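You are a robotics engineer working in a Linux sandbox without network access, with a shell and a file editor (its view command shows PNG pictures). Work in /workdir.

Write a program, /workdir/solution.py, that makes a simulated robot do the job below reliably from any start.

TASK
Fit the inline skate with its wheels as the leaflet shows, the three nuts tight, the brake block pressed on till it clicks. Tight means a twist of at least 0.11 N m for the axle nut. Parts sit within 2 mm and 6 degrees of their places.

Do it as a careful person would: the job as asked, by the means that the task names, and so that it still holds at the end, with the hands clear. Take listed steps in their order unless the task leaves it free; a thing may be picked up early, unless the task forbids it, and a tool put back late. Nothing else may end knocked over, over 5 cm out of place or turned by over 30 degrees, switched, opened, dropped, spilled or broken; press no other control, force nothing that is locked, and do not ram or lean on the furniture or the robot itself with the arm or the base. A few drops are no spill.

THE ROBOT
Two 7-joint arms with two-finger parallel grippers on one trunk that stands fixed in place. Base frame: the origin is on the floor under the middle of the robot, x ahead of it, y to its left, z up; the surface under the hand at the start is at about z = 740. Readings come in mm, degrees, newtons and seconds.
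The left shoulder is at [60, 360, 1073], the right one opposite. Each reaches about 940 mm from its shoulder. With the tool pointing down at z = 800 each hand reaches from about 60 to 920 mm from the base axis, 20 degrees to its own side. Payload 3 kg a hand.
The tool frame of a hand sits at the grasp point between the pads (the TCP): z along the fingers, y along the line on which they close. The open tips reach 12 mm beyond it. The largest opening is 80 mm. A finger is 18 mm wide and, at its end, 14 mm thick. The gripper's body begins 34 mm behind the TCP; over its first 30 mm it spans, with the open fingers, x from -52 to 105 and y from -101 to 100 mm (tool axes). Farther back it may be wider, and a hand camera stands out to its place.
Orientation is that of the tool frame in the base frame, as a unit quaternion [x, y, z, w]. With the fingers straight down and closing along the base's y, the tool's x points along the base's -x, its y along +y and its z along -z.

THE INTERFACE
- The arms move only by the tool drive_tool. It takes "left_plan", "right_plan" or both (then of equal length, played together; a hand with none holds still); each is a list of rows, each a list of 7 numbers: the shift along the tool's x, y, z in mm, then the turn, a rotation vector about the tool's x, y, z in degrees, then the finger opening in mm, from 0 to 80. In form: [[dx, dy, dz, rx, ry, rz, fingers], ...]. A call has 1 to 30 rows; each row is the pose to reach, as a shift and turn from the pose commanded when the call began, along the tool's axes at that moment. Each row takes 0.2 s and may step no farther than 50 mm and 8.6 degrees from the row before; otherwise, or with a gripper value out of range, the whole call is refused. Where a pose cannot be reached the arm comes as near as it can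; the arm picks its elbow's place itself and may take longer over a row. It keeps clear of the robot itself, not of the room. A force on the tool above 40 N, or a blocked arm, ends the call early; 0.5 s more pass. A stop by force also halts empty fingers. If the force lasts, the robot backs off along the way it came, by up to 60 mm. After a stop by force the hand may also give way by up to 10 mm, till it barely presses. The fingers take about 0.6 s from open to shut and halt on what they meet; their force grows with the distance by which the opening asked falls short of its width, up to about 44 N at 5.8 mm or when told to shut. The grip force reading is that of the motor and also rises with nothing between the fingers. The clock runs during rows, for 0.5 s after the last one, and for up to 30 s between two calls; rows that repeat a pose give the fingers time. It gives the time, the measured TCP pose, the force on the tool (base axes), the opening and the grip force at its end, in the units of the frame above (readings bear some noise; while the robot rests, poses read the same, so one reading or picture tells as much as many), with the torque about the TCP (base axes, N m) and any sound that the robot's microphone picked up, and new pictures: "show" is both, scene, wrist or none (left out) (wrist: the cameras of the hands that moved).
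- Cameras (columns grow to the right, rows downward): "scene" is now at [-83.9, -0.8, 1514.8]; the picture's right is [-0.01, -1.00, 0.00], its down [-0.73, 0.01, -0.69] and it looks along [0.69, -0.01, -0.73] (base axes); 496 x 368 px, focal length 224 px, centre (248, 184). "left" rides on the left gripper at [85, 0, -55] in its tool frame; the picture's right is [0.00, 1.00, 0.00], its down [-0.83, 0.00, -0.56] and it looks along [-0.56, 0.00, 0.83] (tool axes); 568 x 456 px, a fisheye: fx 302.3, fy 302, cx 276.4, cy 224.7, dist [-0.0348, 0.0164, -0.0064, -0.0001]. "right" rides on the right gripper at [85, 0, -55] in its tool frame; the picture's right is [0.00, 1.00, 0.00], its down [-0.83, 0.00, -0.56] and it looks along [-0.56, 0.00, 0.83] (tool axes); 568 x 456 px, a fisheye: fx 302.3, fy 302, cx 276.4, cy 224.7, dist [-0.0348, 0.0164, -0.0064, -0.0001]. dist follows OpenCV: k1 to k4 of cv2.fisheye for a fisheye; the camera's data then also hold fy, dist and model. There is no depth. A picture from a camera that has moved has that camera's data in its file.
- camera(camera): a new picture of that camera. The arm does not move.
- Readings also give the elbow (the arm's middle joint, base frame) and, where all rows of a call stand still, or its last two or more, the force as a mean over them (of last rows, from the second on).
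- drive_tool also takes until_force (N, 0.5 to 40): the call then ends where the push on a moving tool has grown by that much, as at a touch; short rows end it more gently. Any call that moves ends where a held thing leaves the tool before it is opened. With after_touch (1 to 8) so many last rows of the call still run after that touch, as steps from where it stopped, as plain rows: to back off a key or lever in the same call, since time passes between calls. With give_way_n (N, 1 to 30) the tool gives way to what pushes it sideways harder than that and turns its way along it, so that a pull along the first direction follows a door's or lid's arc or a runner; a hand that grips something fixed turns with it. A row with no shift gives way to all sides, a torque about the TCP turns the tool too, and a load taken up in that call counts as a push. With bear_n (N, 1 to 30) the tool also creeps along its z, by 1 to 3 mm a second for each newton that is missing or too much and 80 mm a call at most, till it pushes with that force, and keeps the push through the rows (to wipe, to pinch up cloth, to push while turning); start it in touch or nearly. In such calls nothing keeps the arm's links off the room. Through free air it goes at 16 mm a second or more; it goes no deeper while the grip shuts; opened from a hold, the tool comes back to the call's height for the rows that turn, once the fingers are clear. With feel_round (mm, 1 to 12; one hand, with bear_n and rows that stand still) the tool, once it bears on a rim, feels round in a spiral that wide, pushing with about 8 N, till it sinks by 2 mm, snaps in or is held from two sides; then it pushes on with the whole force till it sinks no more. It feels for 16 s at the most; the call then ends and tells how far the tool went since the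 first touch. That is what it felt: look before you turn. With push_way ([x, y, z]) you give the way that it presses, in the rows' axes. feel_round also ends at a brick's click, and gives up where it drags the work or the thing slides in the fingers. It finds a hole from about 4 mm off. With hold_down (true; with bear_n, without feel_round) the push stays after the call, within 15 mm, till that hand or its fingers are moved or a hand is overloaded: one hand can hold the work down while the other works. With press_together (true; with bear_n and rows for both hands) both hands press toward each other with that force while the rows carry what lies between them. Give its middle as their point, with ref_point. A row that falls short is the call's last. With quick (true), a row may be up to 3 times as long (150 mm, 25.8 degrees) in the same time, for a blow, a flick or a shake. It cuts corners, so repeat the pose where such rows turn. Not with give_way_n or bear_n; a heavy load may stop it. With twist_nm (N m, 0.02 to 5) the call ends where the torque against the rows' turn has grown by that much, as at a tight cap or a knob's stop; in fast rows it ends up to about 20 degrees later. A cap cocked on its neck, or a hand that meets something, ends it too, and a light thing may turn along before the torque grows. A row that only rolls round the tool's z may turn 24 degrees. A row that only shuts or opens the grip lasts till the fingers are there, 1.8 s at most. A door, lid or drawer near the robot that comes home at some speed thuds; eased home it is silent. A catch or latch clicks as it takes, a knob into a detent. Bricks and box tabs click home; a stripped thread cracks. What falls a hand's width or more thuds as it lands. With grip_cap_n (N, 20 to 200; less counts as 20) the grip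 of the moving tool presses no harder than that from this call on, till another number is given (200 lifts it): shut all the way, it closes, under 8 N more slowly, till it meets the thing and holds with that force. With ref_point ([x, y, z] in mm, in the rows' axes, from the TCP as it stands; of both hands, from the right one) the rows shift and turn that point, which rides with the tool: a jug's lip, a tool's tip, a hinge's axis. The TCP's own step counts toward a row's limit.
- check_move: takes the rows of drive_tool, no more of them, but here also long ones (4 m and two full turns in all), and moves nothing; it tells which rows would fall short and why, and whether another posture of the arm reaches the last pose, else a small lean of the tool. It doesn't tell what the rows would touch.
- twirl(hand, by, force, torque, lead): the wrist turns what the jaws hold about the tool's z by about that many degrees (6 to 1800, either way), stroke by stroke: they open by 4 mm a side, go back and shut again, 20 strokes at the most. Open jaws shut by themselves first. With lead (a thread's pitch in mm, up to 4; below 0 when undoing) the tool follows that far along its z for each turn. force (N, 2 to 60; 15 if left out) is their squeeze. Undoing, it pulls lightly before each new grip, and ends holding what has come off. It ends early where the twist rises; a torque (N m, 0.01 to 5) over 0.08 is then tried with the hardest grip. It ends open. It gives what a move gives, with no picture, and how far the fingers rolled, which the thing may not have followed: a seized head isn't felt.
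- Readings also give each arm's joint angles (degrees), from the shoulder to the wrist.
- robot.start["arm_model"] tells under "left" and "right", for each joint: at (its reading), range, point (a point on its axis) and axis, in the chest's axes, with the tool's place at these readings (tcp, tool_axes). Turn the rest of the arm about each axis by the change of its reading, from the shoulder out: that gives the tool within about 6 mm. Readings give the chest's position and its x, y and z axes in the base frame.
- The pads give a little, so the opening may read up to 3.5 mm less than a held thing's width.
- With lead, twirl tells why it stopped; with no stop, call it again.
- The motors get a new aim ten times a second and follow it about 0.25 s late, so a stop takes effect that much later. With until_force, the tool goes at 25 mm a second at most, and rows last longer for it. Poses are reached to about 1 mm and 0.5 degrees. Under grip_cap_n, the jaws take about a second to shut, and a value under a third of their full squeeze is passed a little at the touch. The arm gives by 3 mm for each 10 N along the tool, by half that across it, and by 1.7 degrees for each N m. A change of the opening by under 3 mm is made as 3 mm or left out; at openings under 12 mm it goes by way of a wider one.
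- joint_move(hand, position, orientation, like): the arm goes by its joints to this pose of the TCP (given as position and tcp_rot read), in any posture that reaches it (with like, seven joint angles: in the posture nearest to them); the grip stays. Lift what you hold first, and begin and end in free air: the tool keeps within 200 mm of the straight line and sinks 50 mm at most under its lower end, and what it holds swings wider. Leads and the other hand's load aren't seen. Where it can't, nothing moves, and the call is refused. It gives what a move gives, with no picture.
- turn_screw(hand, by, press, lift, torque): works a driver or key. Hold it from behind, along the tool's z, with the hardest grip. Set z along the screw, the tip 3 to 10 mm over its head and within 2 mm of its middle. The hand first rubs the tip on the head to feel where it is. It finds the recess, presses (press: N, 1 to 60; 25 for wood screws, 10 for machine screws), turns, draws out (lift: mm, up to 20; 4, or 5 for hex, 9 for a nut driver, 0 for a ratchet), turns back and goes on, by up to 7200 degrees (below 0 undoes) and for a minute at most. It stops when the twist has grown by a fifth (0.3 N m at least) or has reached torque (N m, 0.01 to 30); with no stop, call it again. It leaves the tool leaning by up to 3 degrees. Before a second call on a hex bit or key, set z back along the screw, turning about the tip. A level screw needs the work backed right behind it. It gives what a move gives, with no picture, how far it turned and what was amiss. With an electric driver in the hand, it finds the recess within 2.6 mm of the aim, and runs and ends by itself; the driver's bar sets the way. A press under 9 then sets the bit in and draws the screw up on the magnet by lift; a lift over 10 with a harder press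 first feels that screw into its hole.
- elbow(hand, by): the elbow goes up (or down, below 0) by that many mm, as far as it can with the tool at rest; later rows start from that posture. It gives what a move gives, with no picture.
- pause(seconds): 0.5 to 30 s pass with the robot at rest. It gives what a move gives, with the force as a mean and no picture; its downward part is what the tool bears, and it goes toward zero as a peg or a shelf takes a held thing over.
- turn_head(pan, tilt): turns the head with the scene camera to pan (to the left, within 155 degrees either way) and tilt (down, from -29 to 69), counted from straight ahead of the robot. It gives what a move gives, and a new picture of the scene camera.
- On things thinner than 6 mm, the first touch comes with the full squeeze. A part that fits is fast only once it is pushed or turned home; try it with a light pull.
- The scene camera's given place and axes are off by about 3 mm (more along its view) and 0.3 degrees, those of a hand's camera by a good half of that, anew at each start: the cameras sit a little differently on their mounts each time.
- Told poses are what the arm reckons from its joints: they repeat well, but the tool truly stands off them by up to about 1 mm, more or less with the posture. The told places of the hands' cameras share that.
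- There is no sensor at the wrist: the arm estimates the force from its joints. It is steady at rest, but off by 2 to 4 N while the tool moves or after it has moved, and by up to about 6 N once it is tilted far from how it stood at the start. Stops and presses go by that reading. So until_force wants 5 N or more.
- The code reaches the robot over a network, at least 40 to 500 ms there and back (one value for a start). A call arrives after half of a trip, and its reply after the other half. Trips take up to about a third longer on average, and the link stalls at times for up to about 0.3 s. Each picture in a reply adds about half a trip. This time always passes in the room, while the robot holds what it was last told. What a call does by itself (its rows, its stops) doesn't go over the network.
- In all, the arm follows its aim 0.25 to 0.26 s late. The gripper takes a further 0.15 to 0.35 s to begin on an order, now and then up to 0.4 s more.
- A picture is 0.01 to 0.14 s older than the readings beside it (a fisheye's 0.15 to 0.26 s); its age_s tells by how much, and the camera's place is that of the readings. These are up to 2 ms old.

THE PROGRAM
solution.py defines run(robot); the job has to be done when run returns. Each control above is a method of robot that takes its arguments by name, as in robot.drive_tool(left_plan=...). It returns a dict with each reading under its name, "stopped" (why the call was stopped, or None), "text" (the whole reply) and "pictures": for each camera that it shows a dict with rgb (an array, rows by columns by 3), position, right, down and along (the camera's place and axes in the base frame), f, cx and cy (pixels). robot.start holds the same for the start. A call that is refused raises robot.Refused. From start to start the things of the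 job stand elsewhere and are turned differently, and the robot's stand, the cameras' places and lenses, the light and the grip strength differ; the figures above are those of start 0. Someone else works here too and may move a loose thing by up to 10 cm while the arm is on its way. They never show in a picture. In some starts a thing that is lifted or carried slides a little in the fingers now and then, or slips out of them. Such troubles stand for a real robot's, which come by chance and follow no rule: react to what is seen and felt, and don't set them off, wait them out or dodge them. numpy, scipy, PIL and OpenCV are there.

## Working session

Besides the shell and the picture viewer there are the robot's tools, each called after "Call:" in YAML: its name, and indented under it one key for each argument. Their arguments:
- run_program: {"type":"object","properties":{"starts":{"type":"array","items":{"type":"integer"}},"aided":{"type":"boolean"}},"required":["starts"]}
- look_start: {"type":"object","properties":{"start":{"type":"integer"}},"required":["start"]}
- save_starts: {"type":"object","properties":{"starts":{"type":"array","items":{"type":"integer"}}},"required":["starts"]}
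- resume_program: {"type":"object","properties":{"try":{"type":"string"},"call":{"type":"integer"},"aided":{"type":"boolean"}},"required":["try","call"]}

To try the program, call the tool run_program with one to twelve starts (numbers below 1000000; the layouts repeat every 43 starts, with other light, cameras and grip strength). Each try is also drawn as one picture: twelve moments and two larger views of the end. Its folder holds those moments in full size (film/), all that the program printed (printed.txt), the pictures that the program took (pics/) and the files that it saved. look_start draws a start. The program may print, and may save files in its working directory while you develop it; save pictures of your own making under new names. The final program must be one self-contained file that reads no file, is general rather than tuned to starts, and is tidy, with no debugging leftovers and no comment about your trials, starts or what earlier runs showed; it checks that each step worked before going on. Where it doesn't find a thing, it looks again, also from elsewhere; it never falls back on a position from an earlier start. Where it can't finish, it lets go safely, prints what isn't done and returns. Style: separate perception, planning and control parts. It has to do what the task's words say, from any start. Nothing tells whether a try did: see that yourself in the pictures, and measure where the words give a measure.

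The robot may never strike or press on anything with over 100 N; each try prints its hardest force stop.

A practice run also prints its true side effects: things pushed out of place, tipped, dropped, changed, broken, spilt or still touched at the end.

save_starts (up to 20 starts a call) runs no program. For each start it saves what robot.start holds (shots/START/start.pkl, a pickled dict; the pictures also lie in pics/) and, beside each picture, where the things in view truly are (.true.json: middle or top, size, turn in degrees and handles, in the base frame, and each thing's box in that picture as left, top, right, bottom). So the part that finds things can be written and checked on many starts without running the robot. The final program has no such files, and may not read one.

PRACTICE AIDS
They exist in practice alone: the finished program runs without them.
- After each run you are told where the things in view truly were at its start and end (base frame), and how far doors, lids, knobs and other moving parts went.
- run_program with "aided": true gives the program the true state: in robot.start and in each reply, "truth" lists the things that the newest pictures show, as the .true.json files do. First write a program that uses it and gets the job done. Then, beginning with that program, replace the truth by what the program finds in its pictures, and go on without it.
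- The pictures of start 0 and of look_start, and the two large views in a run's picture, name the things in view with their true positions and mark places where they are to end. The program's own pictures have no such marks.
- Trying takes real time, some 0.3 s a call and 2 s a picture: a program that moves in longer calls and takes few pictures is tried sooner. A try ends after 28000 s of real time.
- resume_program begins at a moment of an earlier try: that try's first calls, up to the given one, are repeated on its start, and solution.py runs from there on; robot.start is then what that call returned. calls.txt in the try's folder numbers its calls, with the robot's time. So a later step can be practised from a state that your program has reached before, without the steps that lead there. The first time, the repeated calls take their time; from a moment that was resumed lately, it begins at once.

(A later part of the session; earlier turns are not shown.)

```bash
cd /workdir; cat src/a_head.py src/b_model.py
```

```text
"""Fits an inline skate with its bearings, spacers, wheels, plate, washers, nuts and brake block.

Lengths are in mm, angles in degrees and forces in N. The file has five parts: the model of the
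kit and of the robot, perception, planning, control, and the job that ties them together.
"""
from copy import copy
from dataclasses import dataclass, field, replace
from functools import cached_property
from itertools import product
from typing import Callable

import cv2
import numpy as np
from scipy import ndimage
from scipy.optimize import least_squares
from scipy.spatial.transform import Rotation

# ---------------------------------------------------------------------------------------------
# Geometry
# ---------------------------------------------------------------------------------------------

UP = np.array([0.0, 0.0, 1.0])


def vec(x=0.0, y=0.0, z=0.0):
    return np.array([x, y, z], float)


def at_height(point, z):
    return vec(point[0], point[1], z)


def apart(a, b):
    """The distance between two points as seen from above."""
    return float(np.hypot(a[0] - b[0], a[1] - b[1]))


def turn(axis, angle):
    return Rotation.from_euler(axis, angle, degrees=True)


def facing_down(yaw=0.0, pitch=0.0):
    """A tool orientation: fingers down, turned by yaw, their tips swung ahead by pitch."""
    return turn('z', yaw) * turn('y', 180.0 - pitch)


def heading_of(rotation):
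    """The yaw of a tool orientation."""
    across = rotation.apply(vec(y=1.0))
    return float(np.degrees(np.arctan2(-across[0], across[1])))


def circle(radius, z, count):
    angle = np.arange(count) * 2 * np.pi / count
    return np.column_stack([radius * np.cos(angle), radius * np.sin(angle), np.full(count, z)])


def grid(area, cell, z=0.0):
    xs, ys = np.arange(area[0], area[1], cell), np.arange(area[2], area[3], cell)
    return np.stack(np.meshgrid(xs, ys, [z], indexing='ij'), axis=-1)[:, :, 0]


@dataclass(frozen=True, eq=False)
class Pose:
    position: np.ndarray
    rotation: Rotation = field(default_factory=Rotation.identity)

    def to_world(self, points):
        return np.asarray(points, float) @ self.rotation.as_matrix().T + self.position

    def to_local(self, points):
        return (np.asarray(points, float) - self.position) @ self.rotation.as_matrix()

    def shifted(self, shift):
        return Pose(self.position + shift, self.rotation)

    def raised_to(self, z):
        return Pose(at_height(self.position, z), self.rotation)

    def compose(self, inner):
        return Pose(self.to_world(inner.position), self.rotation * inner.rotation)

    def relative(self, other):
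        return Pose(self.to_local(other.position), self.rotation.inv() * other.rotation)

    def is_near(self, other, distance, angle):
        step = self.relative(other)
        return np.linalg.norm(step.position) < distance and np.degrees(step.rotation.magnitude()) < angle

    @property
    def axis(self):
        return self.rotation.apply(UP)

    @property
    def tilt(self):
        return float(np.degrees(np.arccos(np.clip(self.axis[2], -1.0, 1.0))))

    @property
    def yaw(self):
        ahead = self.rotation.apply(vec(1.0))
        return float(np.degrees(np.arctan2(ahead[1], ahead[0])))


def between(start, goal, step, angle):
    """Tool poses from just after start up to goal, at most one step and one angle apart."""
    headings = [heading_of(pose.rotation) for pose in (start, goal)]
    first, last = (turn('z', -heading) * pose.rotation for heading, pose in zip(headings, (start, goal)))
    swing = (last * first.inv()).as_rotvec(degrees=True)
    shift, spin = goal.position - start.position, headings[1] - headings[0]
    count = int(np.ceil(max(np.linalg.norm(shift) / step, (abs(spin) + np.linalg.norm(swing)) / angle, 1)))
    return [Pose(start.position + share * shift,
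                 turn('z', headings[0] + share * spin) * Rotation.from_rotvec(share * swing, degrees=True) * first)
            for share in np.arange(1, count + 1) / count]


# ---------------------------------------------------------------------------------------------
# Model of the robot, in the axes of a hand's tool
# ---------------------------------------------------------------------------------------------

SIDES = {'left': 1.0, 'right': -1.0}
SHOULDER = vec(60.0, 360.0, 1073.0)
WRIST_BACK, WRIST_OFFSET, ARM_LENGTH = 207.0, 88.0, 719.4
EASY_YAW = {'left': -60.0, 'right': 60.0}       # about the middle of each wrist's range
TIP, FINGER_HALF_WIDTH = 12.0, 9.0
WIDEST = 80.0
PITCHES = (0, 10, 18, 25, 32, -12, -25, -38, -50)       # leans that leave the fingertips lowest
# Cross-sections of a finger: z, half its width, and from where to where it lies outside the pad.
FINGER_SECTIONS = ((TIP, 8.0, (0.7, 12.0)), (5.0, 9.0, (0.7, 15.0)), (-6.0, 9.0, (0.7, 18.0)),
                   (-7.0, 9.0, (5.0, 19.0)), (-20.0, 11.0, (10.0, 27.0)), (-34.0, 12.0, (16.0, 36.0)))
HAND_BODY = np.vstack([
    [(x, y, z) for x, z in ((-25, -50), (-17, -34), (-6, -34), (6, -34), (17, -34), (25, -50))
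     for y in range(-100, 101, 10)],
    [(x, y, z) for x, z in ((-52, -45), (-41, -45), (-30, -45), (36, -56), (47, -56), (58, -56), (70, -56),
                            (78, -52), (87, -48), (96, -58), (105, -68)) for y in range(-30, 31, 10)],
    circle(60.0, -120.0, 12), circle(60.0, -200.0, 12)])
CAMERA_MOUNT = Pose(vec(85.0, 0.0, -55.0), turn('y', -34.19) * turn('z', 90.0))
LENS_RADIUS, PALM_ROW, PALM_BEND = 300, 422, 0.0007     # the part of a picture that shows the room


# ---------------------------------------------------------------------------------------------
# Model of the kit. Its frame lies on the board under the middle of the plate, x toward the boot.
# ---------------------------------------------------------------------------------------------

@dataclass(frozen=True, eq=False)
class Shape:
    """The edges of a part, about its own z axis."""
    rings: tuple = ()       # (radius, z) or (radius, z, x, y): circles that show as edges
    drums: tuple = ()       # (radius, bottom, top): cylinders whose flanks show as edges
    covers: tuple = ()      # (radius, bottom, top): cylinders that only hide what is behind them
    lines: tuple = ()       # (start, end): straight edges

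    def raised(self, by):
        return Shape(tuple((radius, z + by, *rest) for radius, z, *rest in self.rings),
                     tuple((radius, bottom + by, top + by) for radius, bottom, top in self.drums),
                     tuple((radius, bottom + by, top + by) for radius, bottom, top in self.covers),
                     tuple((start + by * UP, end + by * UP) for start, end in self.lines))

    def __add__(self, other):
        return Shape(self.rings + other.rings, self.drums + other.drums,
                     self.covers + other.covers, self.lines + other.lines)


def on_both_faces(height, *radii):
    return tuple((radius, z) for radius in radii for z in (-height / 2, height / 2))


@dataclass(frozen=True, eq=False)
class Kind:
    """A kind of part. Its frame lies in its middle."""
    name: str
    count: int
    shape: Shape
    width: float
    height: float
    grip: float             # how far above its middle the tool holds it
    colour: Callable        # of redness, yellowness and brightness: how well a pixel matches
    patch: tuple            # the radii between which that colour shows from above
    length: float = 0.0     # by how much it is longer than wide
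    has_top: bool = False   # whether it matters which way up it is

    @property
    def is_flat(self):
        return self.height < 5


BEARING = Kind('bearing', 6, Shape(on_both_faces(7, 6.2, 9.45) + ((11, -3.5), (4.5, 3.5)), ((11, -3.5, 3.5),)),
               width=22, height=7, grip=9.5, patch=(6, 9.5),
               colour=lambda red, yellow, light: (red - yellow / 1.9 > 0.09) & (yellow < 0.05))
SPACER = Kind('spacer', 3, Shape(on_both_faces(10, 6.4, 4.1), ((6.4, -5, 5),)),
              width=13, height=10, grip=8.5, patch=(0, 6.5),
              colour=lambda red, yellow, light: (yellow - 1.9 * red > 0.15) & (yellow > 0.12))
WHEEL = Kind('wheel', 3, Shape(on_both_faces(23, 17.7, 11), covers=((17.7, -11.5, 11.5), (28, -6, 6))),
             width=60, height=23, grip=5.5, patch=(19, 29),
             colour=lambda red, yellow, light: (red > 0.2) & (yellow > 0.12))
HOLE_RADIUS, HOLES = 3.4, [vec(0, y, 2) for y in (-80, 0, 80)]
# Of the plate's long edges only short pieces count, lest any straight edge should pass for it.
PLATE_END = [vec(x, y, 2) for x, y in ((15.8, 87.2), (13.1, 93.7), (6.6, 96.4), (-6.6, 96.4), (-13.1, 93.7), (-15.8, 87.2))]
PLATE_EDGES = [(start * vec(1, side, 1), end * vec(1, side, 1))
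               for start, end in zip(PLATE_END, PLATE_END[1:]) for side in (-1, 1)]
PLATE_EDGES += [(vec(x, y - 6, 1.8), vec(x, y + 6, 1.8)) for x in (-15.8, 15.8) for y in (-65, 0, 65)]
PLATE = Kind('plate', 1, Shape(tuple((HOLE_RADIUS, z, x, y) for x, y, z in HOLES), lines=tuple(PLATE_EDGES)),
             width=32, height=4, grip=9.3, patch=(0, 15), length=162,
             colour=lambda red, yellow, light: (red < -0.09) & (yellow < -0.17))
WASHER = Kind('washer', 3, Shape(on_both_faces(2, 9, 3.6), ((9, -1, 1),)),
              width=18, height=2, grip=9.5, patch=(4, 9),
              colour=lambda red, yellow, light: (red < -0.05) & (yellow < -0.11) & (light > -0.9))
NUT = Kind('nut', 3, Shape(((10.5, 8), (10.5, -3.3), (3.3, 8), (8, -8), (3.5, -8)), ((10.5, -3.3, 8), (8, -8, -3.3))),
           width=21.5, height=16, grip=10, patch=(0, 10), has_top=True,
           colour=lambda red, yellow, light: (red < -0.08) * (yellow < -0.15) * np.clip(-light, 0, 1))
BLOCK = Kind('brake block', 1, Shape(((17, 11), (17, -12.5), (5.5, -12.5)), ((17, -12.5, 11),)),
             width=34, height=25, grip=14, patch=(0, 16), has_top=True,
             colour=lambda red, yellow, light: (np.abs(red + 0.075) < 0.04) & (yellow - 1.9 * red > 0.03))
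WOOD_TINT, WOOD_SPREAD = np.array([0.2, 0.34, 4.9]), np.array([0.11, 0.18, 0.8])

# The axles and the brake stud, from their tips down.
AXLE = Shape(((2.1, 0), (3.9, -20), (3.9, -43.3), (6.9, -45)), ((3, -20, -0.8), (3.9, -43.3, -20)))
AXLE_OVER_PLATE = Shape(((2.3, 0), (3, -1.3)), ((3, -14.5, -1.3),))
STUD = Shape(((4.3, 0), (5, -17)), ((5, -17, -0.8),))
AXLE_TIPS = {'middle axle': vec(101, -10, 81.5), 'toe axle': vec(101, -90, 81.5), 'heel axle': vec(101, 70, 81.5)}
STUD_TIP = vec(97.5, 128, 54.5)
SKATE_LEAN = turn('y', 0.9)


@dataclass(frozen=True, eq=False)
class Step:
    """One step of the leaflet."""
    name: str
    kind: Kind
    seat: float             # where the part's middle ends, from the tip of its axle or stud
    caught: float           # how far its underside must pass that tip for it to be threaded
    press: float = 0.0      # the force that brings it down while it is held
    prod: float = 12.0      # the opening at which the fingertips push it home
    tight: bool = False     # whether it needs that push even if it seems to be down


LOWER_BEARING = Step('lower bearing', BEARING, seat=-39.7, caught=8, tight=True)
SPACER_STEP = Step('spacer', SPACER, seat=-31.2, caught=15, press=10, prod=10.5)
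WHEEL_STEP = Step('wheel', WHEEL, seat=-31.3, caught=30, press=10, prod=24, tight=True)
UPPER_BEARING = Step('upper bearing', BEARING, seat=-22.7, caught=8, tight=True)
PLATE_STEP = Step('plate', PLATE, seat=-16.5, caught=10, press=10, tight=True)
WASHER_STEP = Step('washer', WASHER, seat=-13.6, caught=8, press=6)
NUT_STEP = Step('nut', NUT, seat=-4.7, caught=4)
BLOCK_STEP = Step('brake block', BLOCK, seat=-3.5, caught=2.5, press=18, prod=0, tight=True)
THREAD_PITCH, THREAD_TURNS = 1.0, 5.6   # a nut runs freely for at least so many turns
TIGHTENING_TORQUE = 0.22                # N m, twice what the task asks

TABLE_HEIGHT, TABLE_FRONT, BOARD_THICKNESS = 740.0, 450.0, 12.0
BOARD = (-45.0, 295.0, -440.0, 440.0)
PEG_ROWS = ((BEARING, 0, 11.5), (BEARING, 60, 11.5), (SPACER, 120, 13.0), (WASHER, 180, 13.0))
PEGGED = [(kind, vec(x, y, z)) for kind, x, z in PEG_ROWS for y in (215, 280, 345)]
PLATE_REST = vec(0, 0, 12.0)
PEGS = [place[:2] for _, place in PEGGED] + [(20, y) for y in (-215, -275, -335)]
# What stands about the parts: x from, x to, y from, y to, height.
SKATE = ((79, 136, -119, 147, 38), (126, 136, -85, 80, 66),         # cradle and frame, then the boot
         (136, 290, 15, 112, 96), (136, 255, -35, 15, 96), (136, 228, -75, -35, 92),
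         (136, 205, -112, -75, 88), (136, 178, -132, -112, 72))
RAILS = ((-22, 22, -52, -38, 12), (-22, 22, 38, 52, 12))
BASKET = ((170, 480, 452, 640, 115),)
# The leaflet leans behind the board. Its frame lies in the middle of its foot, z up along its face.
LEAFLET_WIDTH, LEAFLET_LENGTH = 434.0, 300.0
LEAFLET_CORNERS = [vec(0, y * LEAFLET_WIDTH / 2, z * LEAFLET_LENGTH) for y, z in ((-1, 0), (1, 0), (1, 1), (-1, 1))]
LEAFLET = Shape(lines=tuple(zip(LEAFLET_CORNERS, np.roll(LEAFLET_CORNERS, 1, axis=0))))
LEAFLET_STAND = Pose(vec(345, 0, -BOARD_THICKNESS), turn('y', 35.0))
LEAFLET_PLAY, LEAFLET_MARGIN = 140.0, 30.0      # how far aside it may stand, and how far to keep from its face
```

```bash
cd /workdir; cat src/c_view.py src/d_cal.py src/e_detect.py
```

```text
# ---------------------------------------------------------------------------------------------
# Perception
# ---------------------------------------------------------------------------------------------

EDGE_FLOOR = 2.0            # grey levels a pixel: weaker gradients count as grain
RUN_PIXELS = 7.0            # the length of one run of an outline
CLEAR_SUPPORT, FAINT_SUPPORT = 0.55, 0.36
LEVEL = 4.0                 # a part that leans by less counts as level
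SEARCH_AREA = (-100, 420, -520, 520)


class View:
    """One picture of a hand's camera, with the pose and the opening that the hand had."""

    def __init__(self, picture, tool, opening, mount):
        self.picture, self.tool, self.opening = picture, tool, opening
        self.camera = tool.compose(mount)
        self.focal = np.array([picture['f'], picture['fy']])
        self.centre = np.array([picture['cx'], picture['cy']])
        self.rgb = picture['rgb'].astype(np.float32)

    def remounted(self, mount):
        """The same picture, for a camera that sits on the hand as given."""
        view = copy(self)
        view.camera = self.tool.compose(mount)
        return view

    def carried_to(self, tool):
        """The same picture, as it would show a held part with the hand at another pose."""
        view = copy(self)
        view.tool, view.camera = tool, tool.compose(self.tool.relative(self.camera))
        return view

    def project(self, points):
        local = self.camera.to_local(points)
        across = np.maximum(np.hypot(local[..., 0], local[..., 1]), 1e-9)
        angle = np.arctan2(across, local[..., 2])
        k1, k2, k3, k4 = self.picture['dist']
        square = angle * angle
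        radius = angle * (1 + square * (k1 + square * (k2 + square * (k3 + square * k4))))
        return self.centre + self.focal * local[..., :2] * (radius / across)[..., None]

    @staticmethod
    def sample(image, pixels):
        """The values of an image at pixel places of any array shape."""
        flat = pixels.reshape(-1, 2).astype(np.float32)
        count = len(flat)
        padded = np.pad(flat, ((0, -count % 1024 + 1024), (0, 0))).reshape(-1, 1024, 2)
        values = cv2.remap(image, padded, None, cv2.INTER_LINEAR)
        return values.reshape(padded.shape[0] * 1024, -1)[:count].reshape(
            pixels.shape[:-1] + image.shape[2:])

    def sees(self, points):
        """Which points fall in the picture, clear of the hand itself."""
        return self.sample(self.open_sight, self.project(points)) > 0.99

    @cached_property
    def open_sight(self):
        rows, columns = self.rgb.shape[:2]
        mask = np.zeros((rows, columns), np.uint8)
        cv2.circle(mask, tuple(int(v) for v in self.centre), LENS_RADIUS, 1, -1)
        palm = PALM_ROW - PALM_BEND * (np.arange(columns) - self.centre[0]) ** 2
        mask[np.arange(rows)[:, None] > palm] = mask[:3] = mask[:, :3] = mask[:, -3:] = 0
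        for side in (-1, 1):
            corners = [self.project(self.tool.to_world(
                [(x, side * (self.opening / 2 + y), z) for x in (-half, half) for y in span]))
                for z, half, span in FINGER_SECTIONS]
            for lower, upper in zip(corners, corners[1:]):
                hull = cv2.convexHull(np.vstack([lower, upper]).round().astype(np.int32))
                cv2.fillConvexPoly(mask, hull, 0)
        return cv2.erode(mask, np.ones((3, 3), np.uint8)).astype(np.float32)

    @cached_property
    def slopes(self):
        """The gradients of brightness and of two colour differences, by their local strength."""
        red, green, blue = cv2.split(cv2.GaussianBlur(self.rgb, (0, 0), 0.7))
        channels = cv2.merge([(red + 2 * green + blue) / 4, 1.5 * (red - green), green - blue])
        along_u = cv2.Sobel(channels, cv2.CV_32F, 1, 0) / 8
        along_v = cv2.Sobel(channels, cv2.CV_32F, 0, 1) / 8
        energy = cv2.GaussianBlur((along_u ** 2 + along_v ** 2).sum(axis=2), (0, 0), 3.0)
        scale = 1 / np.sqrt(energy + EDGE_FLOOR ** 2)[..., None]
        return along_u * scale, along_v * scale

    @cached_property
    def tints(self):
        """Redness, yellowness and brightness of each pixel, as logarithms against the bare board."""
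        smooth = cv2.GaussianBlur(self.rgb, (0, 0), 0.7)
        red, green, blue = np.log(smooth + 6).transpose(2, 0, 1)
        tints = np.dstack([red - green, green - blue, green])
        exposed = (smooth[..., 0] < 247) | (smooth[..., 1] < 175)
        below = at_height(self.tool.position, TABLE_HEIGHT) + grid((-150, 150, -150, 150), 6.0)
        pixels = self.project(below[self.sees(below) & (below[..., 0] > TABLE_FRONT)])
        samples = self.sample(np.where(exposed[..., None], tints, 0.0), pixels)
        wood = samples[(np.abs(samples - WOOD_TINT) < WOOD_SPREAD).all(axis=1)]
        reference = np.median(wood, axis=0) if len(wood) > 60 else WOOD_TINT
        return np.where(exposed[..., None], tints - reference, 0.0).astype(np.float32)

    def colour_match(self, kind):
        return kind.colour(*self.tints.transpose(2, 0, 1)).astype(np.float32)

    def edge_strength(self, pixels, normals):
        """How strongly runs of pixels (last but one axis) lie on an edge with these normals."""
        along_u, along_v = (self.sample(slope, pixels) for slope in self.slopes)
        across = along_u * normals[..., :1] + along_v * normals[..., 1:]
        return np.linalg.norm(across.mean(axis=-2), axis=-1)


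class HeadView(View):
    """One picture of the head's camera."""

    def __init__(self, picture):
        axes = np.column_stack([picture['right'], picture['down'], picture['along']])
        camera = Pose(np.array(picture['position'], float), Rotation.from_matrix(axes))
        super().__init__({'fy': picture['f'], **picture}, camera, 0.0, Pose(vec()))
        self.open_sight = np.ones(self.rgb.shape[:2], np.float32)

    def project(self, points):
        local = self.camera.to_local(points)
        return self.centre + self.focal * local[..., :2] / local[..., 2:]


def hidden_by_drums(points, eye, drums):
    """Which points are hidden from the eye by the drums of a shape, all in the shape's frame."""
    way = eye - points
    rise = np.where(np.abs(way[..., 2]) < 1e-6, 1e-6, way[..., 2])
    nearest = -(points[..., :2] * way[..., :2]).sum(-1) / ((way[..., :2] ** 2).sum(-1) + 1e-9)
    hidden = np.zeros(points.shape[:-1], bool)
    for radius, bottom, top in drums:
        ends = np.sort([(z - points[..., 2]) / rise for z in (bottom + 0.1, top - 0.1)], axis=0)
        first, last = np.maximum(ends[0], 0.0), np.minimum(ends[1], 1.0)
        closest = points + way * np.clip(nearest, first, np.maximum(first, last))[..., None]
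        hidden |= (first < last) & (np.hypot(closest[..., 0], closest[..., 1]) < radius - 0.1)
    return hidden


def outline(shape, eye, run):
    """The edges of a shape that show from the eye, cut into runs of four points."""
    bearing = np.arctan2(eye[1], eye[0])
    curves = []
    for radius, z, *offset in shape.rings:
        count = 4 * int(np.clip(2 * np.pi * radius / run, 8, 40))
        angle = bearing + (np.arange(count) + 0.5) * 2 * np.pi / count
        ring = np.column_stack([radius * np.cos(angle), radius * np.sin(angle), np.full(count, z)])
        curves.append(ring + vec(*offset))
    lines = list(shape.lines)
    for radius, bottom, top in shape.drums:
        if top - bottom > 3 and np.hypot(*eye[:2]) > 2 * radius:
            for side in (-1, 1):
                angle = bearing + side * np.arccos(radius / np.hypot(*eye[:2]))
                foot = radius * vec(np.cos(angle), np.sin(angle))
                lines.append((foot + UP * (bottom + 0.5), foot + UP * (top - 0.5)))
    for start, end in np.array(lines, float):
        way = (end - start) / np.linalg.norm(end - start)
        seen = np.linalg.norm(np.cross(end - start, eye - start)) / np.linalg.norm(eye - start)
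        count = 4 * int(np.clip(round(seen / run), 1, 24))
        curves.append(np.linspace(start + 0.2 * way, end - 0.2 * way, count))
    runs = np.vstack(curves).reshape(-1, 4, 3)
    return runs[~hidden_by_drums(runs, eye, shape.drums + shape.covers).any(axis=1)]


class Trace:
    """The outline that a shape would have in one view."""

    def __init__(self, view, shape, pose):
        eye = pose.to_local(view.camera.position)
        runs = outline(shape, eye, RUN_PIXELS * np.linalg.norm(eye) / view.focal[0])
        self.view = view
        self.runs = runs[view.sees(pose.to_world(runs)).all(axis=1)]
        tangents = np.gradient(view.project(pose.to_world(self.runs)), axis=1)
        normals = np.stack([-tangents[..., 1], tangents[..., 0]], axis=-1)
        self.normals = normals / (np.linalg.norm(normals, axis=-1, keepdims=True) + 1e-9)

    def pixels(self, pose):
        return self.view.project(pose.to_world(self.runs))

    def scores(self, pose, shifts):
        """The summed edge strength for each shift of the pose."""
        pixels = self.view.project(pose.to_world(self.runs) + shifts[:, None, None])
        return self.view.edge_strength(pixels, self.normals).sum(axis=1)

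    def offsets(self, pose):
        """For each run: how many pixels beside it the nearest edge lies, and how clear that is."""
        steps = np.arange(-2.5, 2.6, 0.5)
        pixels = self.pixels(pose) + steps[:, None, None, None] * self.normals
        profile = self.view.edge_strength(pixels, self.normals)
        before, middle, after = profile[:-2], profile[1:-1], profile[2:]
        peaks = np.where((middle > before) & (middle >= after), middle, 0.0)
        best = np.argmax(peaks * np.exp(-steps[1:-1, None] ** 2 / 6), axis=0), np.arange(len(self.runs))
        bend = np.minimum(before[best] - 2 * middle[best] + after[best], -1e-6)
        between = np.clip((before[best] - after[best]) / (2 * bend), -0.5, 0.5)
        return steps[1:-1][best[0]] + 0.5 * between, np.clip((peaks[best] - 0.25) / 0.5, 0.0, 1.0)


@dataclass(frozen=True)
class Fit:
    """A pose found in pictures."""
    pose: Pose
    support: float = 0.0    # the share of the outline that lies on edges
    runs: int = 0           # how many runs of outline were in sight


def nudged(pose, change):
    """A pose shifted along, and then turned about, the base's axes."""
    return Pose(pose.position + change[:3], Rotation.from_rotvec(change[3:], degrees=True) * pose.rotation)


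def best_shift(views, shape, pose, reach, rise=0.0):
    """The pose within reach sideways and within rise in height whose outline meets most edges."""
    traces = [Trace(view, shape, pose) for view in views]
    step = max(0.5, 1.6 * min(np.linalg.norm(view.camera.position - pose.position) / view.focal[0]
                              for view in views))
    level, upright = (np.arange(-round(span / step), round(span / step) + 1) * step for span in (reach, rise))
    shifts = np.stack(np.meshgrid(level, level, upright), axis=-1).reshape(-1, 3)
    shifts = shifts[np.hypot(shifts[:, 0], shifts[:, 1]) <= reach + step / 2]
    scores = sum(trace.scores(pose, shifts) for trace in traces)
    return pose.shifted(shifts[np.argmax(scores)])


def refine(views, shape, pose, freedom):
    """Draws a shape's outline onto the nearest edges in all views.

    freedom tells how far the pose may well be off: three shifts and three turns.
    """
    freedom = np.maximum(np.array(freedom, float), 1e-6)
    change = np.zeros(6)
    for width in (1.2, 0.8, 0.6, 0.6):
        current = nudged(pose, change)
        traces = [trace for trace in (Trace(view, shape, current) for view in views) if len(trace.runs)]
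        if not traces:
            return Fit(pose)
        offsets, clarity = (np.concatenate(values) for values in zip(*(t.offsets(current) for t in traces)))
        slopes = np.column_stack([np.concatenate([
            ((t.pixels(nudged(pose, change + 0.1 * unit)) - t.pixels(current)) * t.normals).sum(-1).mean(-1)
            for t in traces]) / 0.1 for unit in np.eye(6)])
        step = np.zeros(6)
        for _ in range(4):
            misses = offsets - slopes @ step
            weights = clarity / (1 + (misses / width) ** 2) ** 2
            normal = slopes.T @ (slopes * weights[:, None]) + np.diag(freedom ** -2)
            step = np.linalg.solve(normal, slopes.T @ (weights * offsets) - change / freedom ** 2)
        change += step
    support = np.sum(clarity * np.exp(-(misses / 0.9) ** 2)) / max(len(misses), 12)
    return Fit(nudged(pose, change), float(support), len(misses))


def locate(views, shape, guess, reach, rise=0.0, tilt=0.0, spin=0.0):
    """Finds a shape near a guess of its pose."""
    start = best_shift(views, shape, guess, reach, rise)
    return refine(views, shape, start, (3.0, 3.0, min(rise, 3.0), tilt, tilt, spin))


def calibrate(views, shape, marks, guess):
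    """Finds how the camera sits on the hand, from a level pattern seen with the hand turned various ways.

    The marks are the pattern's places in its own frame, and the guess of that frame must have
    the right height. Returns the camera's mount and the pattern's pose, or None.
    """
    def unpack(values):
        return nudged(CAMERA_MOUNT, values[:6]), nudged(guess, np.insert(values[6:], 3, (0.0, 0.0)))

    def misses(values):
        mount, pattern = unpack(values)
        errors = [view.remounted(mount).project(pattern.to_world(mark)) - pixel
                  for view, mark, pixel in sightings]
        return np.append(np.ravel(errors) / 0.4, values / (3, 3, 3, 0.2, 0.2, 0.2, 9, 9, 0.25, 3))

    values = np.zeros(10)
    for reach in (9.0, 2.5):
        mount, pattern = unpack(values)
        sightings = []
        for view in views:
            mounted = view.remounted(mount)
            for mark in marks:
                place = pattern.to_world(mark)
                if np.linalg.norm(place - mounted.camera.position) < 240:
                    fit = locate([mounted], shape, Pose(place), reach)
                    if fit.support > 0.3:
                        sightings.append((view, mark, mounted.project(fit.pose.position)))
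        if len(sightings) < 7:
            return None
        result = least_squares(misses, values, loss='soft_l1')
        values = result.x
    return unpack(values) if np.median(np.abs(result.fun[:-10])) < 1.5 else None


@dataclass(frozen=True, eq=False)
class Thing:
    """A part that still lies about."""
    kind: Kind
    pose: Pose


def colour_response(views, kind, points, cell):
    """How much each point of a grid looks like a patch of a kind's colour, and at which turn of the patch."""
    inner, outer = kind.patch
    span = cell * int((outer + 12 + kind.length / 2) / cell)
    offsets = grid((-span, span + 1, -span, span + 1), cell)
    best, turns = np.zeros(points.shape[:2]), np.zeros(points.shape[:2])
    for view in views:
        way = view.camera.position - points
        seen = view.sees(points) & (way[..., 2] > 0.55 * np.linalg.norm(way, axis=-1))
        match = seen * view.sample(view.colour_match(kind), view.project(points))
        for angle in range(-90, 90, 6) if kind.length else (0,):
            x, y, _ = Pose(vec(), turn('z', angle)).to_local(offsets).transpose(2, 0, 1)
            radius = np.hypot(x, np.maximum(np.abs(y) - kind.length / 2, 0))
            patch, border = (inner <= radius) & (radius <= outer), np.abs(radius - outer - 8) <= 3
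            inside, *beside = (cv2.filter2D(match, -1, mask / mask.sum()) for mask in [patch] + [
                border & side for side in (x > 0, x < 0, y > kind.length / 2, y < -kind.length / 2)])
            response = inside - np.max(beside, axis=0)
            turns = np.where(response > best, angle, turns)
            best = np.maximum(best, response)
    return best, turns


def colour_share(views, kind, pose):
    """How much of a part at this pose has the colour of its kind."""
    points = pose.to_world(np.vstack([circle(np.mean(kind.patch), 0.0, 12) + vec(y=y * kind.length) for y in (-0.3, 0.3)]))
    shares = [view.sample(view.colour_match(kind), view.project(points))[view.sees(points)] for view in views]
    return np.concatenate(shares + [[0.0]]).mean()


def find_kit(view):
    """The kit's frame, from the pattern of the six red bearings in one view, or None."""
    marks = np.array([place for kind, place in PEGGED if kind is BEARING])
    middle, board, cell = marks.mean(axis=0), TABLE_HEIGHT + BOARD_THICKNESS, 1.5
    points = at_height(view.camera.position, board) + grid((-300, 400, -350, 350), cell, middle[2] + 3.5)
    response, _ = colour_response([view], BEARING, points, cell)
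    response = np.minimum(ndimage.maximum_filter(response, 3), 0.5) + 0.2 * response
    best, frame = 0.0, None
    for yaw in range(-40, 41, 2):
        shifts = np.round(turn('z', yaw).apply(marks - middle)[:, :2] / cell).astype(int)
        score = np.mean([np.roll(response, -shift, axis=(0, 1)) for shift in shifts], axis=0)
        if score.max() > best:
            best = score.max()
            found = points[np.unravel_index(score.argmax(), score.shape)]
            frame = Pose(at_height(found - turn('z', yaw).apply(middle), board), turn('z', yaw))
    if frame is None:
        return None

    def supports(place):
        return np.array([locate([view], kind.shape, Pose(place.to_world(mark)), 3.0).support for kind, mark in PEGGED])

    one_peg_off = [frame.shifted(frame.rotation.apply(vec(x, y))) for x, y in ((60, 0), (-60, 0), (0, 65), (0, -65))]
    seen = supports(frame)
    is_best = all(seen.sum() > supports(other).sum() for other in one_peg_off)
    return frame if is_best and np.sum(seen[:len(marks)] > 0.3) >= 5 else None


def find_leaflet(view, kit):
    """The leaflet's frame in a picture of the head's camera, or None."""
    stand = kit.compose(LEAFLET_STAND)
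    best = max((locate([view], LEAFLET, Pose(stand.position, turn('z', yaw) * stand.rotation), LEAFLET_PLAY, spin=2.0)
                for yaw in range(-9, 10, 3)), key=lambda fit: fit.support)
    return best.pose if best.support > 0.45 else None


def block_is_reversed(views, pose):
    """Whether the dark hole of the brake block shows at the other end than this pose would have it."""
    evidence = 0.0
    for view, end in product(views, (-1, 1)):
        middle, face = (pose.to_world(circle(radius, end * BLOCK.height / 2, 12)) for radius in (2.0, 10.0))
        way = view.camera.position - middle[0]
        if end * way @ pose.axis > 0.4 * np.linalg.norm(way) and view.sees(middle).all():
            dark, light = (np.median(view.sample(view.rgb, view.project(ring))) + 6 for ring in (middle, face))
            evidence += end * (np.log(light / dark) - 0.45)
    return evidence > 0


def recognise(views, kind, guess, reach, rise):
    """Finds a part near a guess, whichever way it lies. It has to show in every view."""
    def tried(rotation, slack, limit=np.inf):
        fit = locate(views, kind.shape, Pose(guess.position, rotation), min(reach, limit), rise, slack, slack)
        if fit.pose.tilt > 90 and not kind.has_top:
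            fit = replace(fit, pose=Pose(fit.pose.position, fit.pose.rotation * turn('x', 180)))
        return fit

    def merit(fit):
        leans = LEVEL < fit.pose.tilt < 180 - LEVEL
        return (fit.support - 0.3 - 0.06 * leans) * fit.runs

    fits = [tried(turn('z', guess.yaw) if kind.length else Rotation.identity(), 3.0 if kind.length else 0.0)]
    if kind.has_top:
        fits.append(tried(turn('x', 180), 0.0))
    if kind.length:
        leaning = [tried(turn('z', guess.yaw) * turn(axis, sign * lean), 4.0)
                   for axis, lean in (('y', 16), ('y', 28), ('x', 7)) for sign in (-1, 1)]
        fits += [fit for fit in leaning if fit.support > CLEAR_SUPPORT]
    else:
        fits.append(tried(guess.rotation, 8.0))
        is_there = any(colour_share([view], kind, guess) > 0.2 for view in views)
        if is_there and max(fit.support for fit in fits) < CLEAR_SUPPORT:
            leans = (15, 30) + (() if kind.is_flat else (90,)) + ((150,) if kind.has_top else ())
            fits += [tried(turn('z', way) * turn('y', lean), 8.0, 5.0) for lean in leans for way in range(0, 360, 30)]
    best = max(fits, key=merit)
    if kind is BLOCK and block_is_reversed(views, best.pose):
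        best = replace(best, pose=Pose(best.pose.position, best.pose.rotation * turn('x', 180)))
    if best.pose.tilt < LEVEL:
        level = Pose(best.pose.position, turn('z', best.pose.yaw))
        best = refine(views, kind.shape, level, (1, 1, 1, 0, 0, 1.0 if kind.length else 0))
    single = [refine([view], kind.shape, best.pose, (0.5, 0.5, 0.5, 0, 0, 0)) for view in views]
    return best if all(fit.support > 0.2 or fit.runs < 12 for fit in single) else Fit(best.pose)


def measure_post(views, post, reach):
    """Corrects the place of a post's tip if the views bear it out. Returns their support."""
    fit = locate(views, post.shape(), post.tip, reach, 1.5, 0.3)
    if fit.support > 0.3:
        post.tip = Pose(fit.pose.position, post.tip.rotation)
    return fit.support


def detect(views, kind, site, wanted):
    """Up to so many parts of a kind, not yet known to the site, that the views show."""
    cell = 3.0 if kind.length else 1.5
    places = grid(SEARCH_AREA, cell, kind.height / 2 + 3)
    places[..., 2] += site.floor_under(places)
    response, turns = colour_response(views, kind, site.kit.to_world(places), cell)
    response[~site.may_hold_parts(places)] = 0
    peaks = (response == ndimage.maximum_filter(response, int(1.2 * kind.width / cell))) & (response > 0.2)
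    fits = []
    for index in sorted(zip(*np.nonzero(peaks)), key=lambda index: -response[index])[:wanted + 3]:
        guess = site.kit.compose(Pose(places[index] - 3 * UP, turn('z', turns[index])))
        near = sorted((view for view in views if view.sees(guess.position[None])[0]),
                      key=lambda view: apart(view.camera.position, guess.position))[:3]
        if len(near) < 2 or any(apart(guess.position, fit.pose.position) < 0.7 * kind.width for fit in fits):
            continue
        fit = recognise(near, kind, guess, 7.0, 9.0)
        gap = site.height_over_floor(fit.pose.to_world(body_points(kind)), margin=-6.0)
        if fit.support > FAINT_SUPPORT and -6 < gap < 14 and colour_share(near, kind, fit.pose) > 0.3:
            fits.append(replace(fit, pose=fit.pose.shifted(-gap * UP)) if gap < 6 else fit)
        if sum(fit.support > CLEAR_SUPPORT for fit in fits) == wanted:
            break
    return [Thing(kind, fit.pose) for fit in sorted(fits, key=lambda fit: -fit.support)[:wanted]]
```

```bash
cd /workdir; cat src/f_plan.py
```

```text
# ---------------------------------------------------------------------------------------------
# Planning
# ---------------------------------------------------------------------------------------------

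EXACT_REACH, ROUGH_REACH = 12.0, 5.0    # reach to spare for fitting, and for merely moving parts
PARKING = vec(430.0, 480.0, 1000.0)
YAWS = np.arange(0, 180, 15)
PLATE_HOLDS = (0.0, 25.0, -25.0)        # where along its length the plate may be held
ROOMY_GRASP, DRAG_COST = 32.0, 200.0    # a grasp of this cost leaves room; any grasp is better than a drag
LANE = vec(42, -175, 50), vec(42, 200, 50)      # parts are carried along here, in front of the skate


def shoulder_of(side):
    return SHOULDER * vec(1, SIDES[side], 1)


def parking_of(side):
    return Pose(PARKING * vec(1, SIDES[side], 1), facing_down())


def wrist_yaw(side, yaw):
    """Of the two yaws at which the fingers close along one line, the one that suits an arm's wrist."""
    lowest = EASY_YAW[side] / 2 - 90
    return (yaw - lowest) % 180 + lowest


def reach_to_spare(side, tool):
    """How much farther an arm could stretch with its tool at this pose."""
    wrist = tool.to_local(shoulder_of(side)) + WRIST_BACK * UP
    return ARM_LENGTH - np.hypot(wrist[2], np.hypot(wrist[0], wrist[1]) - WRIST_OFFSET)


def elbow_swing(side, tool, elbow):
    """By how many degrees an elbow has swung out from above the line between shoulder and wrist."""
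    line = tool.to_world(-WRIST_BACK * UP) - shoulder_of(side)
    aside = np.cross(UP, line)
    above = np.cross(line, aside) / np.linalg.norm(line)
    return abs(np.degrees(np.arctan2(*np.array([aside, above]) @ (elbow - shoulder_of(side)))))


def finger_points(opening, sections=FINGER_SECTIONS):
    return np.array([(x, side * (opening / 2 + y), z) for z, half, span in sections
                     for x in (-half, 0.0, half) for y in span for side in (-1, 1)])


def body_points(kind):
    """Points on the rims of a part, in its own frame."""
    return np.vstack([circle(kind.width / 2, z, 12) + vec(y=y) for z in (-kind.height / 2, kind.height / 2)
                      for y in np.linspace(-kind.length / 2, kind.length / 2, 1 + int(kind.length / 20))])


@dataclass(frozen=True, eq=False)
class Load:
    """A part in a hand."""
    kind: Kind
    pose: Pose              # in the tool's frame
    width: float            # what the opening reads on it


def hand_points(opening, load=None):
    if load is None:
        return np.vstack([HAND_BODY, finger_points(opening)])
    return np.vstack([HAND_BODY, finger_points(load.width), load.pose.to_world(body_points(load.kind))])


@dataclass(eq=False)
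class Post:
    """An axle or the brake stud, with the steps that are done on it."""
    name: str
    tip: Pose
    bare: Shape
    done: list = field(default_factory=list)

    def shape(self):
        """What shows of it now."""
        shape = self.bare
        for step in self.done:
            shape = AXLE_OVER_PLATE if step is PLATE_STEP else shape + step.kind.shape.raised(step.seat)
        return shape

    def height_of(self, point):
        return point[2] - self.tip.position[2]

    def point_at(self, height):
        return self.tip.to_world(height * UP)

    def proud(self, step, tool_height):
        """How far above its seat a part stands, from the height of a tool whose fingertips rest on it."""
        return tool_height - TIP - step.kind.height / 2 - self.point_at(step.seat)[2]


class Site:
    """Where the kit is, what still lies about, and what a hand has to keep clear of."""

    def __init__(self, kit):
        self.kit = kit
        self.things = [Thing(kind, kit.compose(Pose(place))) for kind, place in PEGGED + [(PLATE, PLATE_REST)]]
        self.axles = [Post(name, kit.compose(Pose(tip, SKATE_LEAN)), AXLE) for name, tip in AXLE_TIPS.items()]
        self.stud = Post('brake stud', kit.compose(Pose(STUD_TIP, SKATE_LEAN)), STUD)
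        self.leaflet, self.leaflet_play = kit.compose(LEAFLET_STAND), LEAFLET_PLAY
        self.failed_grasps = []
        self.doubts = []        # places where a part seemed to lie, but could not be taken

    def of_kind(self, kind):
        return [thing for thing in self.things if thing.kind is kind]

    def doubt(self, thing):
        self.things.remove(thing)
        self.doubts.append(thing.pose.position)

    def without(self, thing):
        """The site as it will be once a thing has left its place."""
        site = copy(self)
        site.things = [other for other in self.things if other is not thing]
        return site

    def side_of(self, point):
        return 'left' if self.kit.to_local(point)[1] > 20 else 'right'

    @staticmethod
    def inside(places, box, margin=0.0):
        x, y = places[..., 0], places[..., 1]
        return (box[0] - margin < x) & (x < box[1] + margin) & (box[2] - margin < y) & (y < box[3] + margin)

    def may_hold_parts(self, places):
        """Which places of the kit's frame are not taken by the skate, a known part or what stands about."""
        points = self.kit.to_world(places)
        taken = [self.inside(places, box) for box in SKATE + BASKET] + [self.from_leaflet(points) < 0]
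        if self.doubts:
            taken.append(sum(np.linalg.norm((points - doubt)[..., :2], axis=-1) < 15 for doubt in self.doubts) > 1)
        for thing in self.things:
            x, y, _ = thing.pose.to_local(points).transpose(2, 0, 1)
            taken.append(np.hypot(x, np.maximum(np.abs(y) - thing.kind.length / 2, 0)) < thing.kind.width / 2 + 3)
        return ~np.any(taken, axis=0)

    def from_leaflet(self, points):
        """How far some points lie from the leaflet and the room behind it."""
        x, y, z = np.moveaxis(self.leaflet.to_local(points), -1, 0)
        return np.max([-x - LEAFLET_MARGIN, np.abs(y) - LEAFLET_WIDTH / 2 - self.leaflet_play,
                       z - LEAFLET_LENGTH - LEAFLET_MARGIN], axis=0)

    def floor_under(self, places, margin=3.0):
        """The height of the table, or of the board grown by a margin, at places of the kit's frame."""
        return np.where(self.inside(places, BOARD, margin), 0.0, -BOARD_THICKNESS)

    def height_over_floor(self, points, margin=3.0):
        """How far the lowest of some points lies above the board or the table."""
        places = self.kit.to_local(points)
        return np.min(places[:, 2] - self.floor_under(places, margin))

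    def obstacles(self, without=None, overhanging=True):
        """Columns in the kit's frame: middle x and y, half sizes, corner radius and height."""
        columns = [((x0 + x1) / 2, (y0 + y1) / 2, (x1 - x0) / 2, (y1 - y0) / 2, 0, height)
                   for x0, x1, y0, y1, height in SKATE + RAILS + BASKET]
        columns += [(x, y, 0, 0, 5, 14) for x, y in PEGS
                    if without is None or apart(self.kit.to_local(without.pose.position), (x, y)) > 4]
        posts = self.axles + [self.stud]
        columns += [(x, y, 0, 0, 9, z) for x, y, z in self.kit.to_local([post.tip.position for post in posts])]
        fitted = [Thing(step.kind, Pose(post.point_at(step.seat), self.kit.rotation)) for post in posts
                  for step in post.done if overhanging and (step is not PLATE_STEP or post is self.axles[0])]
        for thing in self.things + fitted:
            if thing is not without:
                top = self.kit.to_local(thing.pose.to_world(body_points(thing.kind)))[:, 2].max()
                for y in np.linspace(-0.5, 0.5, 1 + int(thing.kind.length / 20)) * thing.kind.length:
                    x, y, _ = self.kit.to_local(thing.pose.to_world(vec(y=y)))
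                    columns.append((x, y, 0, 0, thing.kind.width / 2, top))
        return np.array(columns, float)

    def clearance(self, points, obstacles):
        """The least distance from some points to the obstacles; below zero inside one."""
        places = self.kit.to_local(points)[:, None]
        beyond = np.abs(places[..., :2] - obstacles[:, :2]) - obstacles[:, 2:4]
        beside = np.linalg.norm(np.maximum(beyond, 0), axis=-1) + np.minimum(beyond.max(axis=-1), 0) - obstacles[:, 4]
        above = places[..., 2] - obstacles[:, 5]
        distances = np.where((beside > 0) & (above > 0), np.hypot(beside, above), np.maximum(beside, above))
        return min(distances.min(), self.from_leaflet(points).min())


def plan_route(site, start, goal, points):
    """Waypoints that take the points of a hand to a goal over the top of everything in the way."""
    obstacles = site.obstacles()
    wanted = np.clip(site.clearance(goal.to_world(points), obstacles) - 1, 3.0, 12.0)
    routes = []
    for height in np.arange(min(start.position[2], goal.position[2]), site.kit.position[2] + 175, 12.0):
        first, last = (pose.raised_to(max(height, pose.position[2])) for pose in (start, goal))
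        room = min(site.clearance(pose.to_world(points), obstacles) for pose in [first] + between(first, last, 12, 8))
        routes.append((min(room, wanted), -height, [first, last, goal]))
        if room >= wanted:
            break
    return max(routes, key=lambda route: route[:2])[2] if routes else [goal]


def plan_viewpoint(site, side, tool, points):
    """The pose nearest to a wanted one that an arm reaches with its hand clear."""
    obstacles = site.obstacles()
    inward = at_height(shoulder_of(side) - tool.position, 0.0)
    for _ in range(60):
        if reach_to_spare(side, tool) < ROUGH_REACH:
            tool = tool.shifted(4 * inward / np.linalg.norm(inward))
        elif site.clearance(tool.to_world(points), obstacles) < 8:
            tool = tool.shifted(site.kit.rotation.apply(vec(-2, 0, 4)))
        else:
            break
    return tool


def plan_lane(site, side, start, goal, load):
    """Waypoints that take a load round the front of the skate rather than over the boot."""
    ends = np.clip(site.kit.to_local([start.position, goal.position]), *LANE)
    if apart(start.position, goal.position) < 90 or np.allclose(*ends):
        return []
    return [plan_viewpoint(site, side, Pose(place, goal.rotation), hand_points(0.0, load))
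            for place in site.kit.to_world(ends)]


def over_tip(load, tip, rotation, gap):
    """The tool's pose that holds a load with this gap over the tip of a post."""
    return Pose(tip.to_world((load.kind.height / 2 + gap) * UP) - rotation.apply(load.pose.position), rotation)


def plan_views(site, side, target, rotation, offsets, points):
    """Poses from which to look at a target. An offset's y counts toward the arm's own side."""
    heading = turn('z', heading_of(rotation))
    own_side = np.sign(heading.inv().apply(shoulder_of(side) - target)[1])
    for offset in offsets:
        yield plan_viewpoint(site, side, Pose(target + heading.apply(vec(1, own_side, 1) * offset), rotation), points)


def plan_free_spot(site):
    """A pose with the fingertips on the left half of the board, as far from everything as need be."""
    obstacles, points = site.obstacles(), hand_points(20.0)
    spots = [Pose(site.kit.to_world(vec(x, y, TIP)), facing_down(site.kit.yaw))
             for y in range(140, 410, 20) for x in range(-20, 120, 20)]
    return max(spots, key=lambda spot: min(site.clearance(spot.to_world(points), obstacles), 14.0))


@dataclass(frozen=True, eq=False)
class Grasp:
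    side: str
    tool: Pose
    opening: float
    cost: float
    exact: bool = False         # whether the part can go from this grasp straight onto the skate
    release: float = 0.0        # the pitch at which it comes nearest to standing upright
    from_floor: bool = False    # whether the part is so flat that the fingertips must touch down first
    drag: np.ndarray = None     # if the fingertips only rest on the part: the shift by which they slide it

    @property
    def viewing(self):
        """The rotation from which to look at the part: the grasp's own, unless that leans back."""
        heading = heading_of(self.tool.rotation)
        leans_back = turn('z', -heading).apply(self.tool.axis)[0] < -0.05
        return facing_down(heading) if leans_back else self.tool.rotation


def grasp_rotations(site, thing, side):
    """The ways for an arm to hold a thing: a rotation, whether it is exact, the release pitch and a cost."""
    tilt, axis = thing.pose.tilt, thing.pose.axis
    if thing.kind.length:
        for roll in (7.0, 0.0, -7.0) if tilt < LEVEL else ():
            yield turn('z', wrist_yaw(side, thing.pose.yaw + 90)) * turn('x', roll) * facing_down(), True, 0.0, 0.0
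        return
    yaws = wrist_yaw(side, YAWS + site.kit.yaw)
    if tilt < LEVEL:
        for yaw in yaws:
            for pitch in PITCHES:
                yield facing_down(yaw, pitch), pitch == 0, pitch, 0.03 * abs(yaw - site.kit.yaw) + 0.1 * abs(pitch)
        return
    if tilt < 170:
        yaws = wrist_yaw(side, np.degrees(np.arctan2(axis[1], axis[0])) + np.array([0, -8, 8]))
    for yaw in yaws:
        lean = np.degrees(np.arctan2(turn('z', -yaw).apply(axis)[0], axis[2]))
        for pitch in PITCHES:
            for swing in (lean, lean - 360 * np.sign(lean)):
                release = np.clip(pitch + swing, min(PITCHES), max(PITCHES))
                left_over = abs(pitch + swing - release)
                cost = 0.5 * left_over + 0.05 * abs(pitch) + 0.03 * abs(yaw - site.kit.yaw)
                yield facing_down(yaw, pitch), False, release, cost


def leading_edge(rotation):
    """The middle of the fingertips' lowest edge, in the tool's frame."""
    return vec(-FINGER_SECTIONS[0][1] * np.sign(rotation.apply(vec(1.0))[2].round(2)), 0, TIP)


def grasp_poses(thing, rotation):
    """Where the tool may go to hold a thing: pairs of its pose and the point of the pads that has to reach down."""
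    kind, middle = thing.kind, thing.pose.position
    if thing.pose.tilt > LEVEL:
        yield Pose(middle - rotation.apply(5 * UP), rotation), TIP * UP
    elif not kind.is_flat:
        yield Pose(middle - rotation.apply(kind.grip * UP), rotation), TIP * UP
    else:
        corner = leading_edge(rotation)
        for along in PLATE_HOLDS if kind.length else (0.0,):
            place = thing.pose.to_world(vec(0, along, kind.grip - TIP))
            yield Pose(place - rotation.apply(corner), rotation), corner


def plan_grasp(site, thing, fitter):
    """The best grasp on a thing that the arm on the fitter's side is to fit, or None."""
    kind, obstacles, grasps = thing.kind, site.obstacles(without=thing), []
    floor = min(0.0, site.height_over_floor(thing.pose.to_world(body_points(kind))))
    ways = [(side, *way) for side in SIDES for way in grasp_rotations(site, thing, side)]
    for side, rotation, exact, release, cost in ways:
        for (wanted, pad), opening in product(grasp_poses(thing, rotation), (kind.width + 14, kind.width + 8)):
            gap = site.height_over_floor(wanted.to_world(finger_points(opening, FINGER_SECTIONS[:1]))) - floor
            tool = wanted.shifted(UP * max(0.0, 1.0 - gap))
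            spare = reach_to_spare(side, tool)
            highest_pad = tool.to_world(pad)[2] + 0.5 * kind.width * abs(rotation.apply(vec(y=1))[2])
            if spare < ROUGH_REACH or highest_pad > thing.pose.position[2] + max(kind.height / 2 - 3, 0.5):
                continue
            room = min(site.clearance(tool.to_world(hand_points(opening)), obstacles),
                       site.height_over_floor(tool.to_world(HAND_BODY)))
            if room > -1.0:
                direct = exact and side == fitter and spare > EXACT_REACH
                price = (cost + 2.0 * max(0.0, 8 - room) + 10 * max(0.0, 2 - room) + 0.5 * (kind.width + 14 - opening)
                         + 20 * sum(tool.is_near(failed, 8.0, 12.0) for failed in site.failed_grasps)
                         + 20 / spare + (0 if direct else 25 + 5 * (side != site.side_of(tool.position))))
                grasps.append(Grasp(side, tool, opening, price, direct, release, gap < 1 and kind.is_flat))
    return min(grasps, key=lambda grasp: grasp.cost, default=None)


def plan_press(site, spots, shifts, obstacles):
    """An arm and a pose that put shut fingertips on one of some spots and keep the hand clear through some shifts."""
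    points = hand_points(0.0)
    sides = sorted(SIDES, key=lambda side: side != site.side_of(spots[0] + shifts[-1]))
    for least, spot, side, pitch, yaw in product((6.0, 1.0), spots, sides, (0, 18, 32), (0, 45, 135, 90)):
        rotation = facing_down(wrist_yaw(side, site.kit.yaw + yaw), pitch)
        tool = Pose(spot - rotation.apply(leading_edge(rotation)), rotation)
        if all(reach_to_spare(side, tool.shifted(shift)) > EXACT_REACH
               and site.clearance(tool.to_world(points) + shift, obstacles) > least for shift in shifts):
            return side, tool
    return None, None


def plan_drag(site, thing, fitter):
    """A way to slide a thing that no hand can get round to where one can, or None."""
    kind, obstacles, on_floor = thing.kind, site.obstacles(thing), site.obstacles(thing, overhanging=False)
    body = thing.pose.to_world(body_points(kind))
    tightest = np.clip(site.clearance(body, on_floor), -3.0, 0.0) - 2.5     # what is dragged swings past what it grazes
    for distance, angle in product(np.arange(20, 70 + 1.2 * kind.length, 20), range(0, 360, 15)):
        way = turn('z', site.kit.yaw + angle).apply(vec(1.0))
        shifts = np.arange(0, distance + 1, 10)[:, None] * way
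        end = come_to_rest(site, kind, thing.pose.shifted(shifts[-1]))
        if (not site.inside(site.kit.to_local(end.position), BOARD, -6.0)
                or site.clearance(end.to_world(body_points(kind)), on_floor) < -1
                or any(site.clearance(body + shift, on_floor) < tightest for shift in shifts[1:])):
            continue
        lying = end.position[2] - site.kit.position[2]
        ahead = thing.pose.to_world(vec(y=0.4 * kind.length * way @ thing.pose.rotation.apply(vec(y=1.0))))
        spots = ahead + site.kit.rotation.apply([vec(x * kind.width, 0, lying) for x in (0.0, -0.3)])
        side, tool = plan_press(site, spots, shifts, obstacles)
        grasp = side and plan_grasp(site.without(thing), Thing(kind, end), fitter)
        if grasp and grasp.cost < ROOMY_GRASP:
            return Grasp(side, tool, kind.width + 14, DRAG_COST + distance, drag=shifts[-1])
    return None


def plan_taking(site, thing, fitter):
    return plan_grasp(site, thing, fitter) or plan_drag(site, thing, fitter)


def plan_set_down(site, side, start, load, pitch, fitter):
    """A pose that puts a load on a free place of the board where the fitter can take it, or None."""
    kind, obstacles, options = load.kind, site.obstacles(), []
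    empty, loaded = hand_points(kind.width + 14), hand_points(0.0, load)
    margin = max(kind.width / 2 - 5, 20)
    places = [site.kit.to_world(vec(x, y)) for x in np.arange(BOARD[0] + margin, 230, 20) for y in range(-390, 400, 20)]
    for place in sorted(places, key=lambda place: apart(place, start.position)):
        regrasp = Pose(place + UP * (kind.height / 2 + kind.grip), facing_down(site.kit.yaw))
        if reach_to_spare(fitter, regrasp) < EXACT_REACH + 18:
            continue
        room = min(site.clearance(regrasp.to_world(empty), obstacles),
                   site.clearance(place + body_points(kind), obstacles) - 8)
        for yaw in wrist_yaw(side, site.kit.yaw + np.array([0, -30, 30, -55, 55, 90])) if room > 3 else ():
            rotation = facing_down(yaw, pitch)
            tool = Pose(place - rotation.apply(load.pose.position), rotation)
            tool = tool.shifted(-UP * site.height_over_floor(tool.to_world(loaded)))
            if reach_to_spare(side, tool) > EXACT_REACH:
                least = min(room, site.clearance(tool.to_world(empty), obstacles))
                options.append((least, tool))
                if least > 12:
                    return tool
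    return max(options, key=lambda option: option[0], default=(0, None))[1]


def come_to_rest(site, kind, pose):
    """How a part will lie once it is let go on the board at this pose."""
    tilt = 90 * round(pose.tilt / 90)
    way = np.degrees(np.arctan2(pose.axis[1], pose.axis[0])) if tilt == 90 else pose.yaw
    height = (kind.width if tilt == 90 else kind.height) / 2
    return Pose(at_height(pose.position, site.kit.position[2] + height), turn('z', way) * turn('y', tilt))


def choose_fitter(site, kind, post):
    """The arm that is to fit a part: the one on the parts' side, if it reaches the post."""
    over_post = Pose(post.point_at(10.0), facing_down(site.kit.yaw))
    near = [site.side_of(thing.pose.position) for thing in site.of_kind(kind)]
    return max(SIDES, key=lambda side: (min(reach_to_spare(side, over_post), EXACT_REACH), near.count(side)))
```

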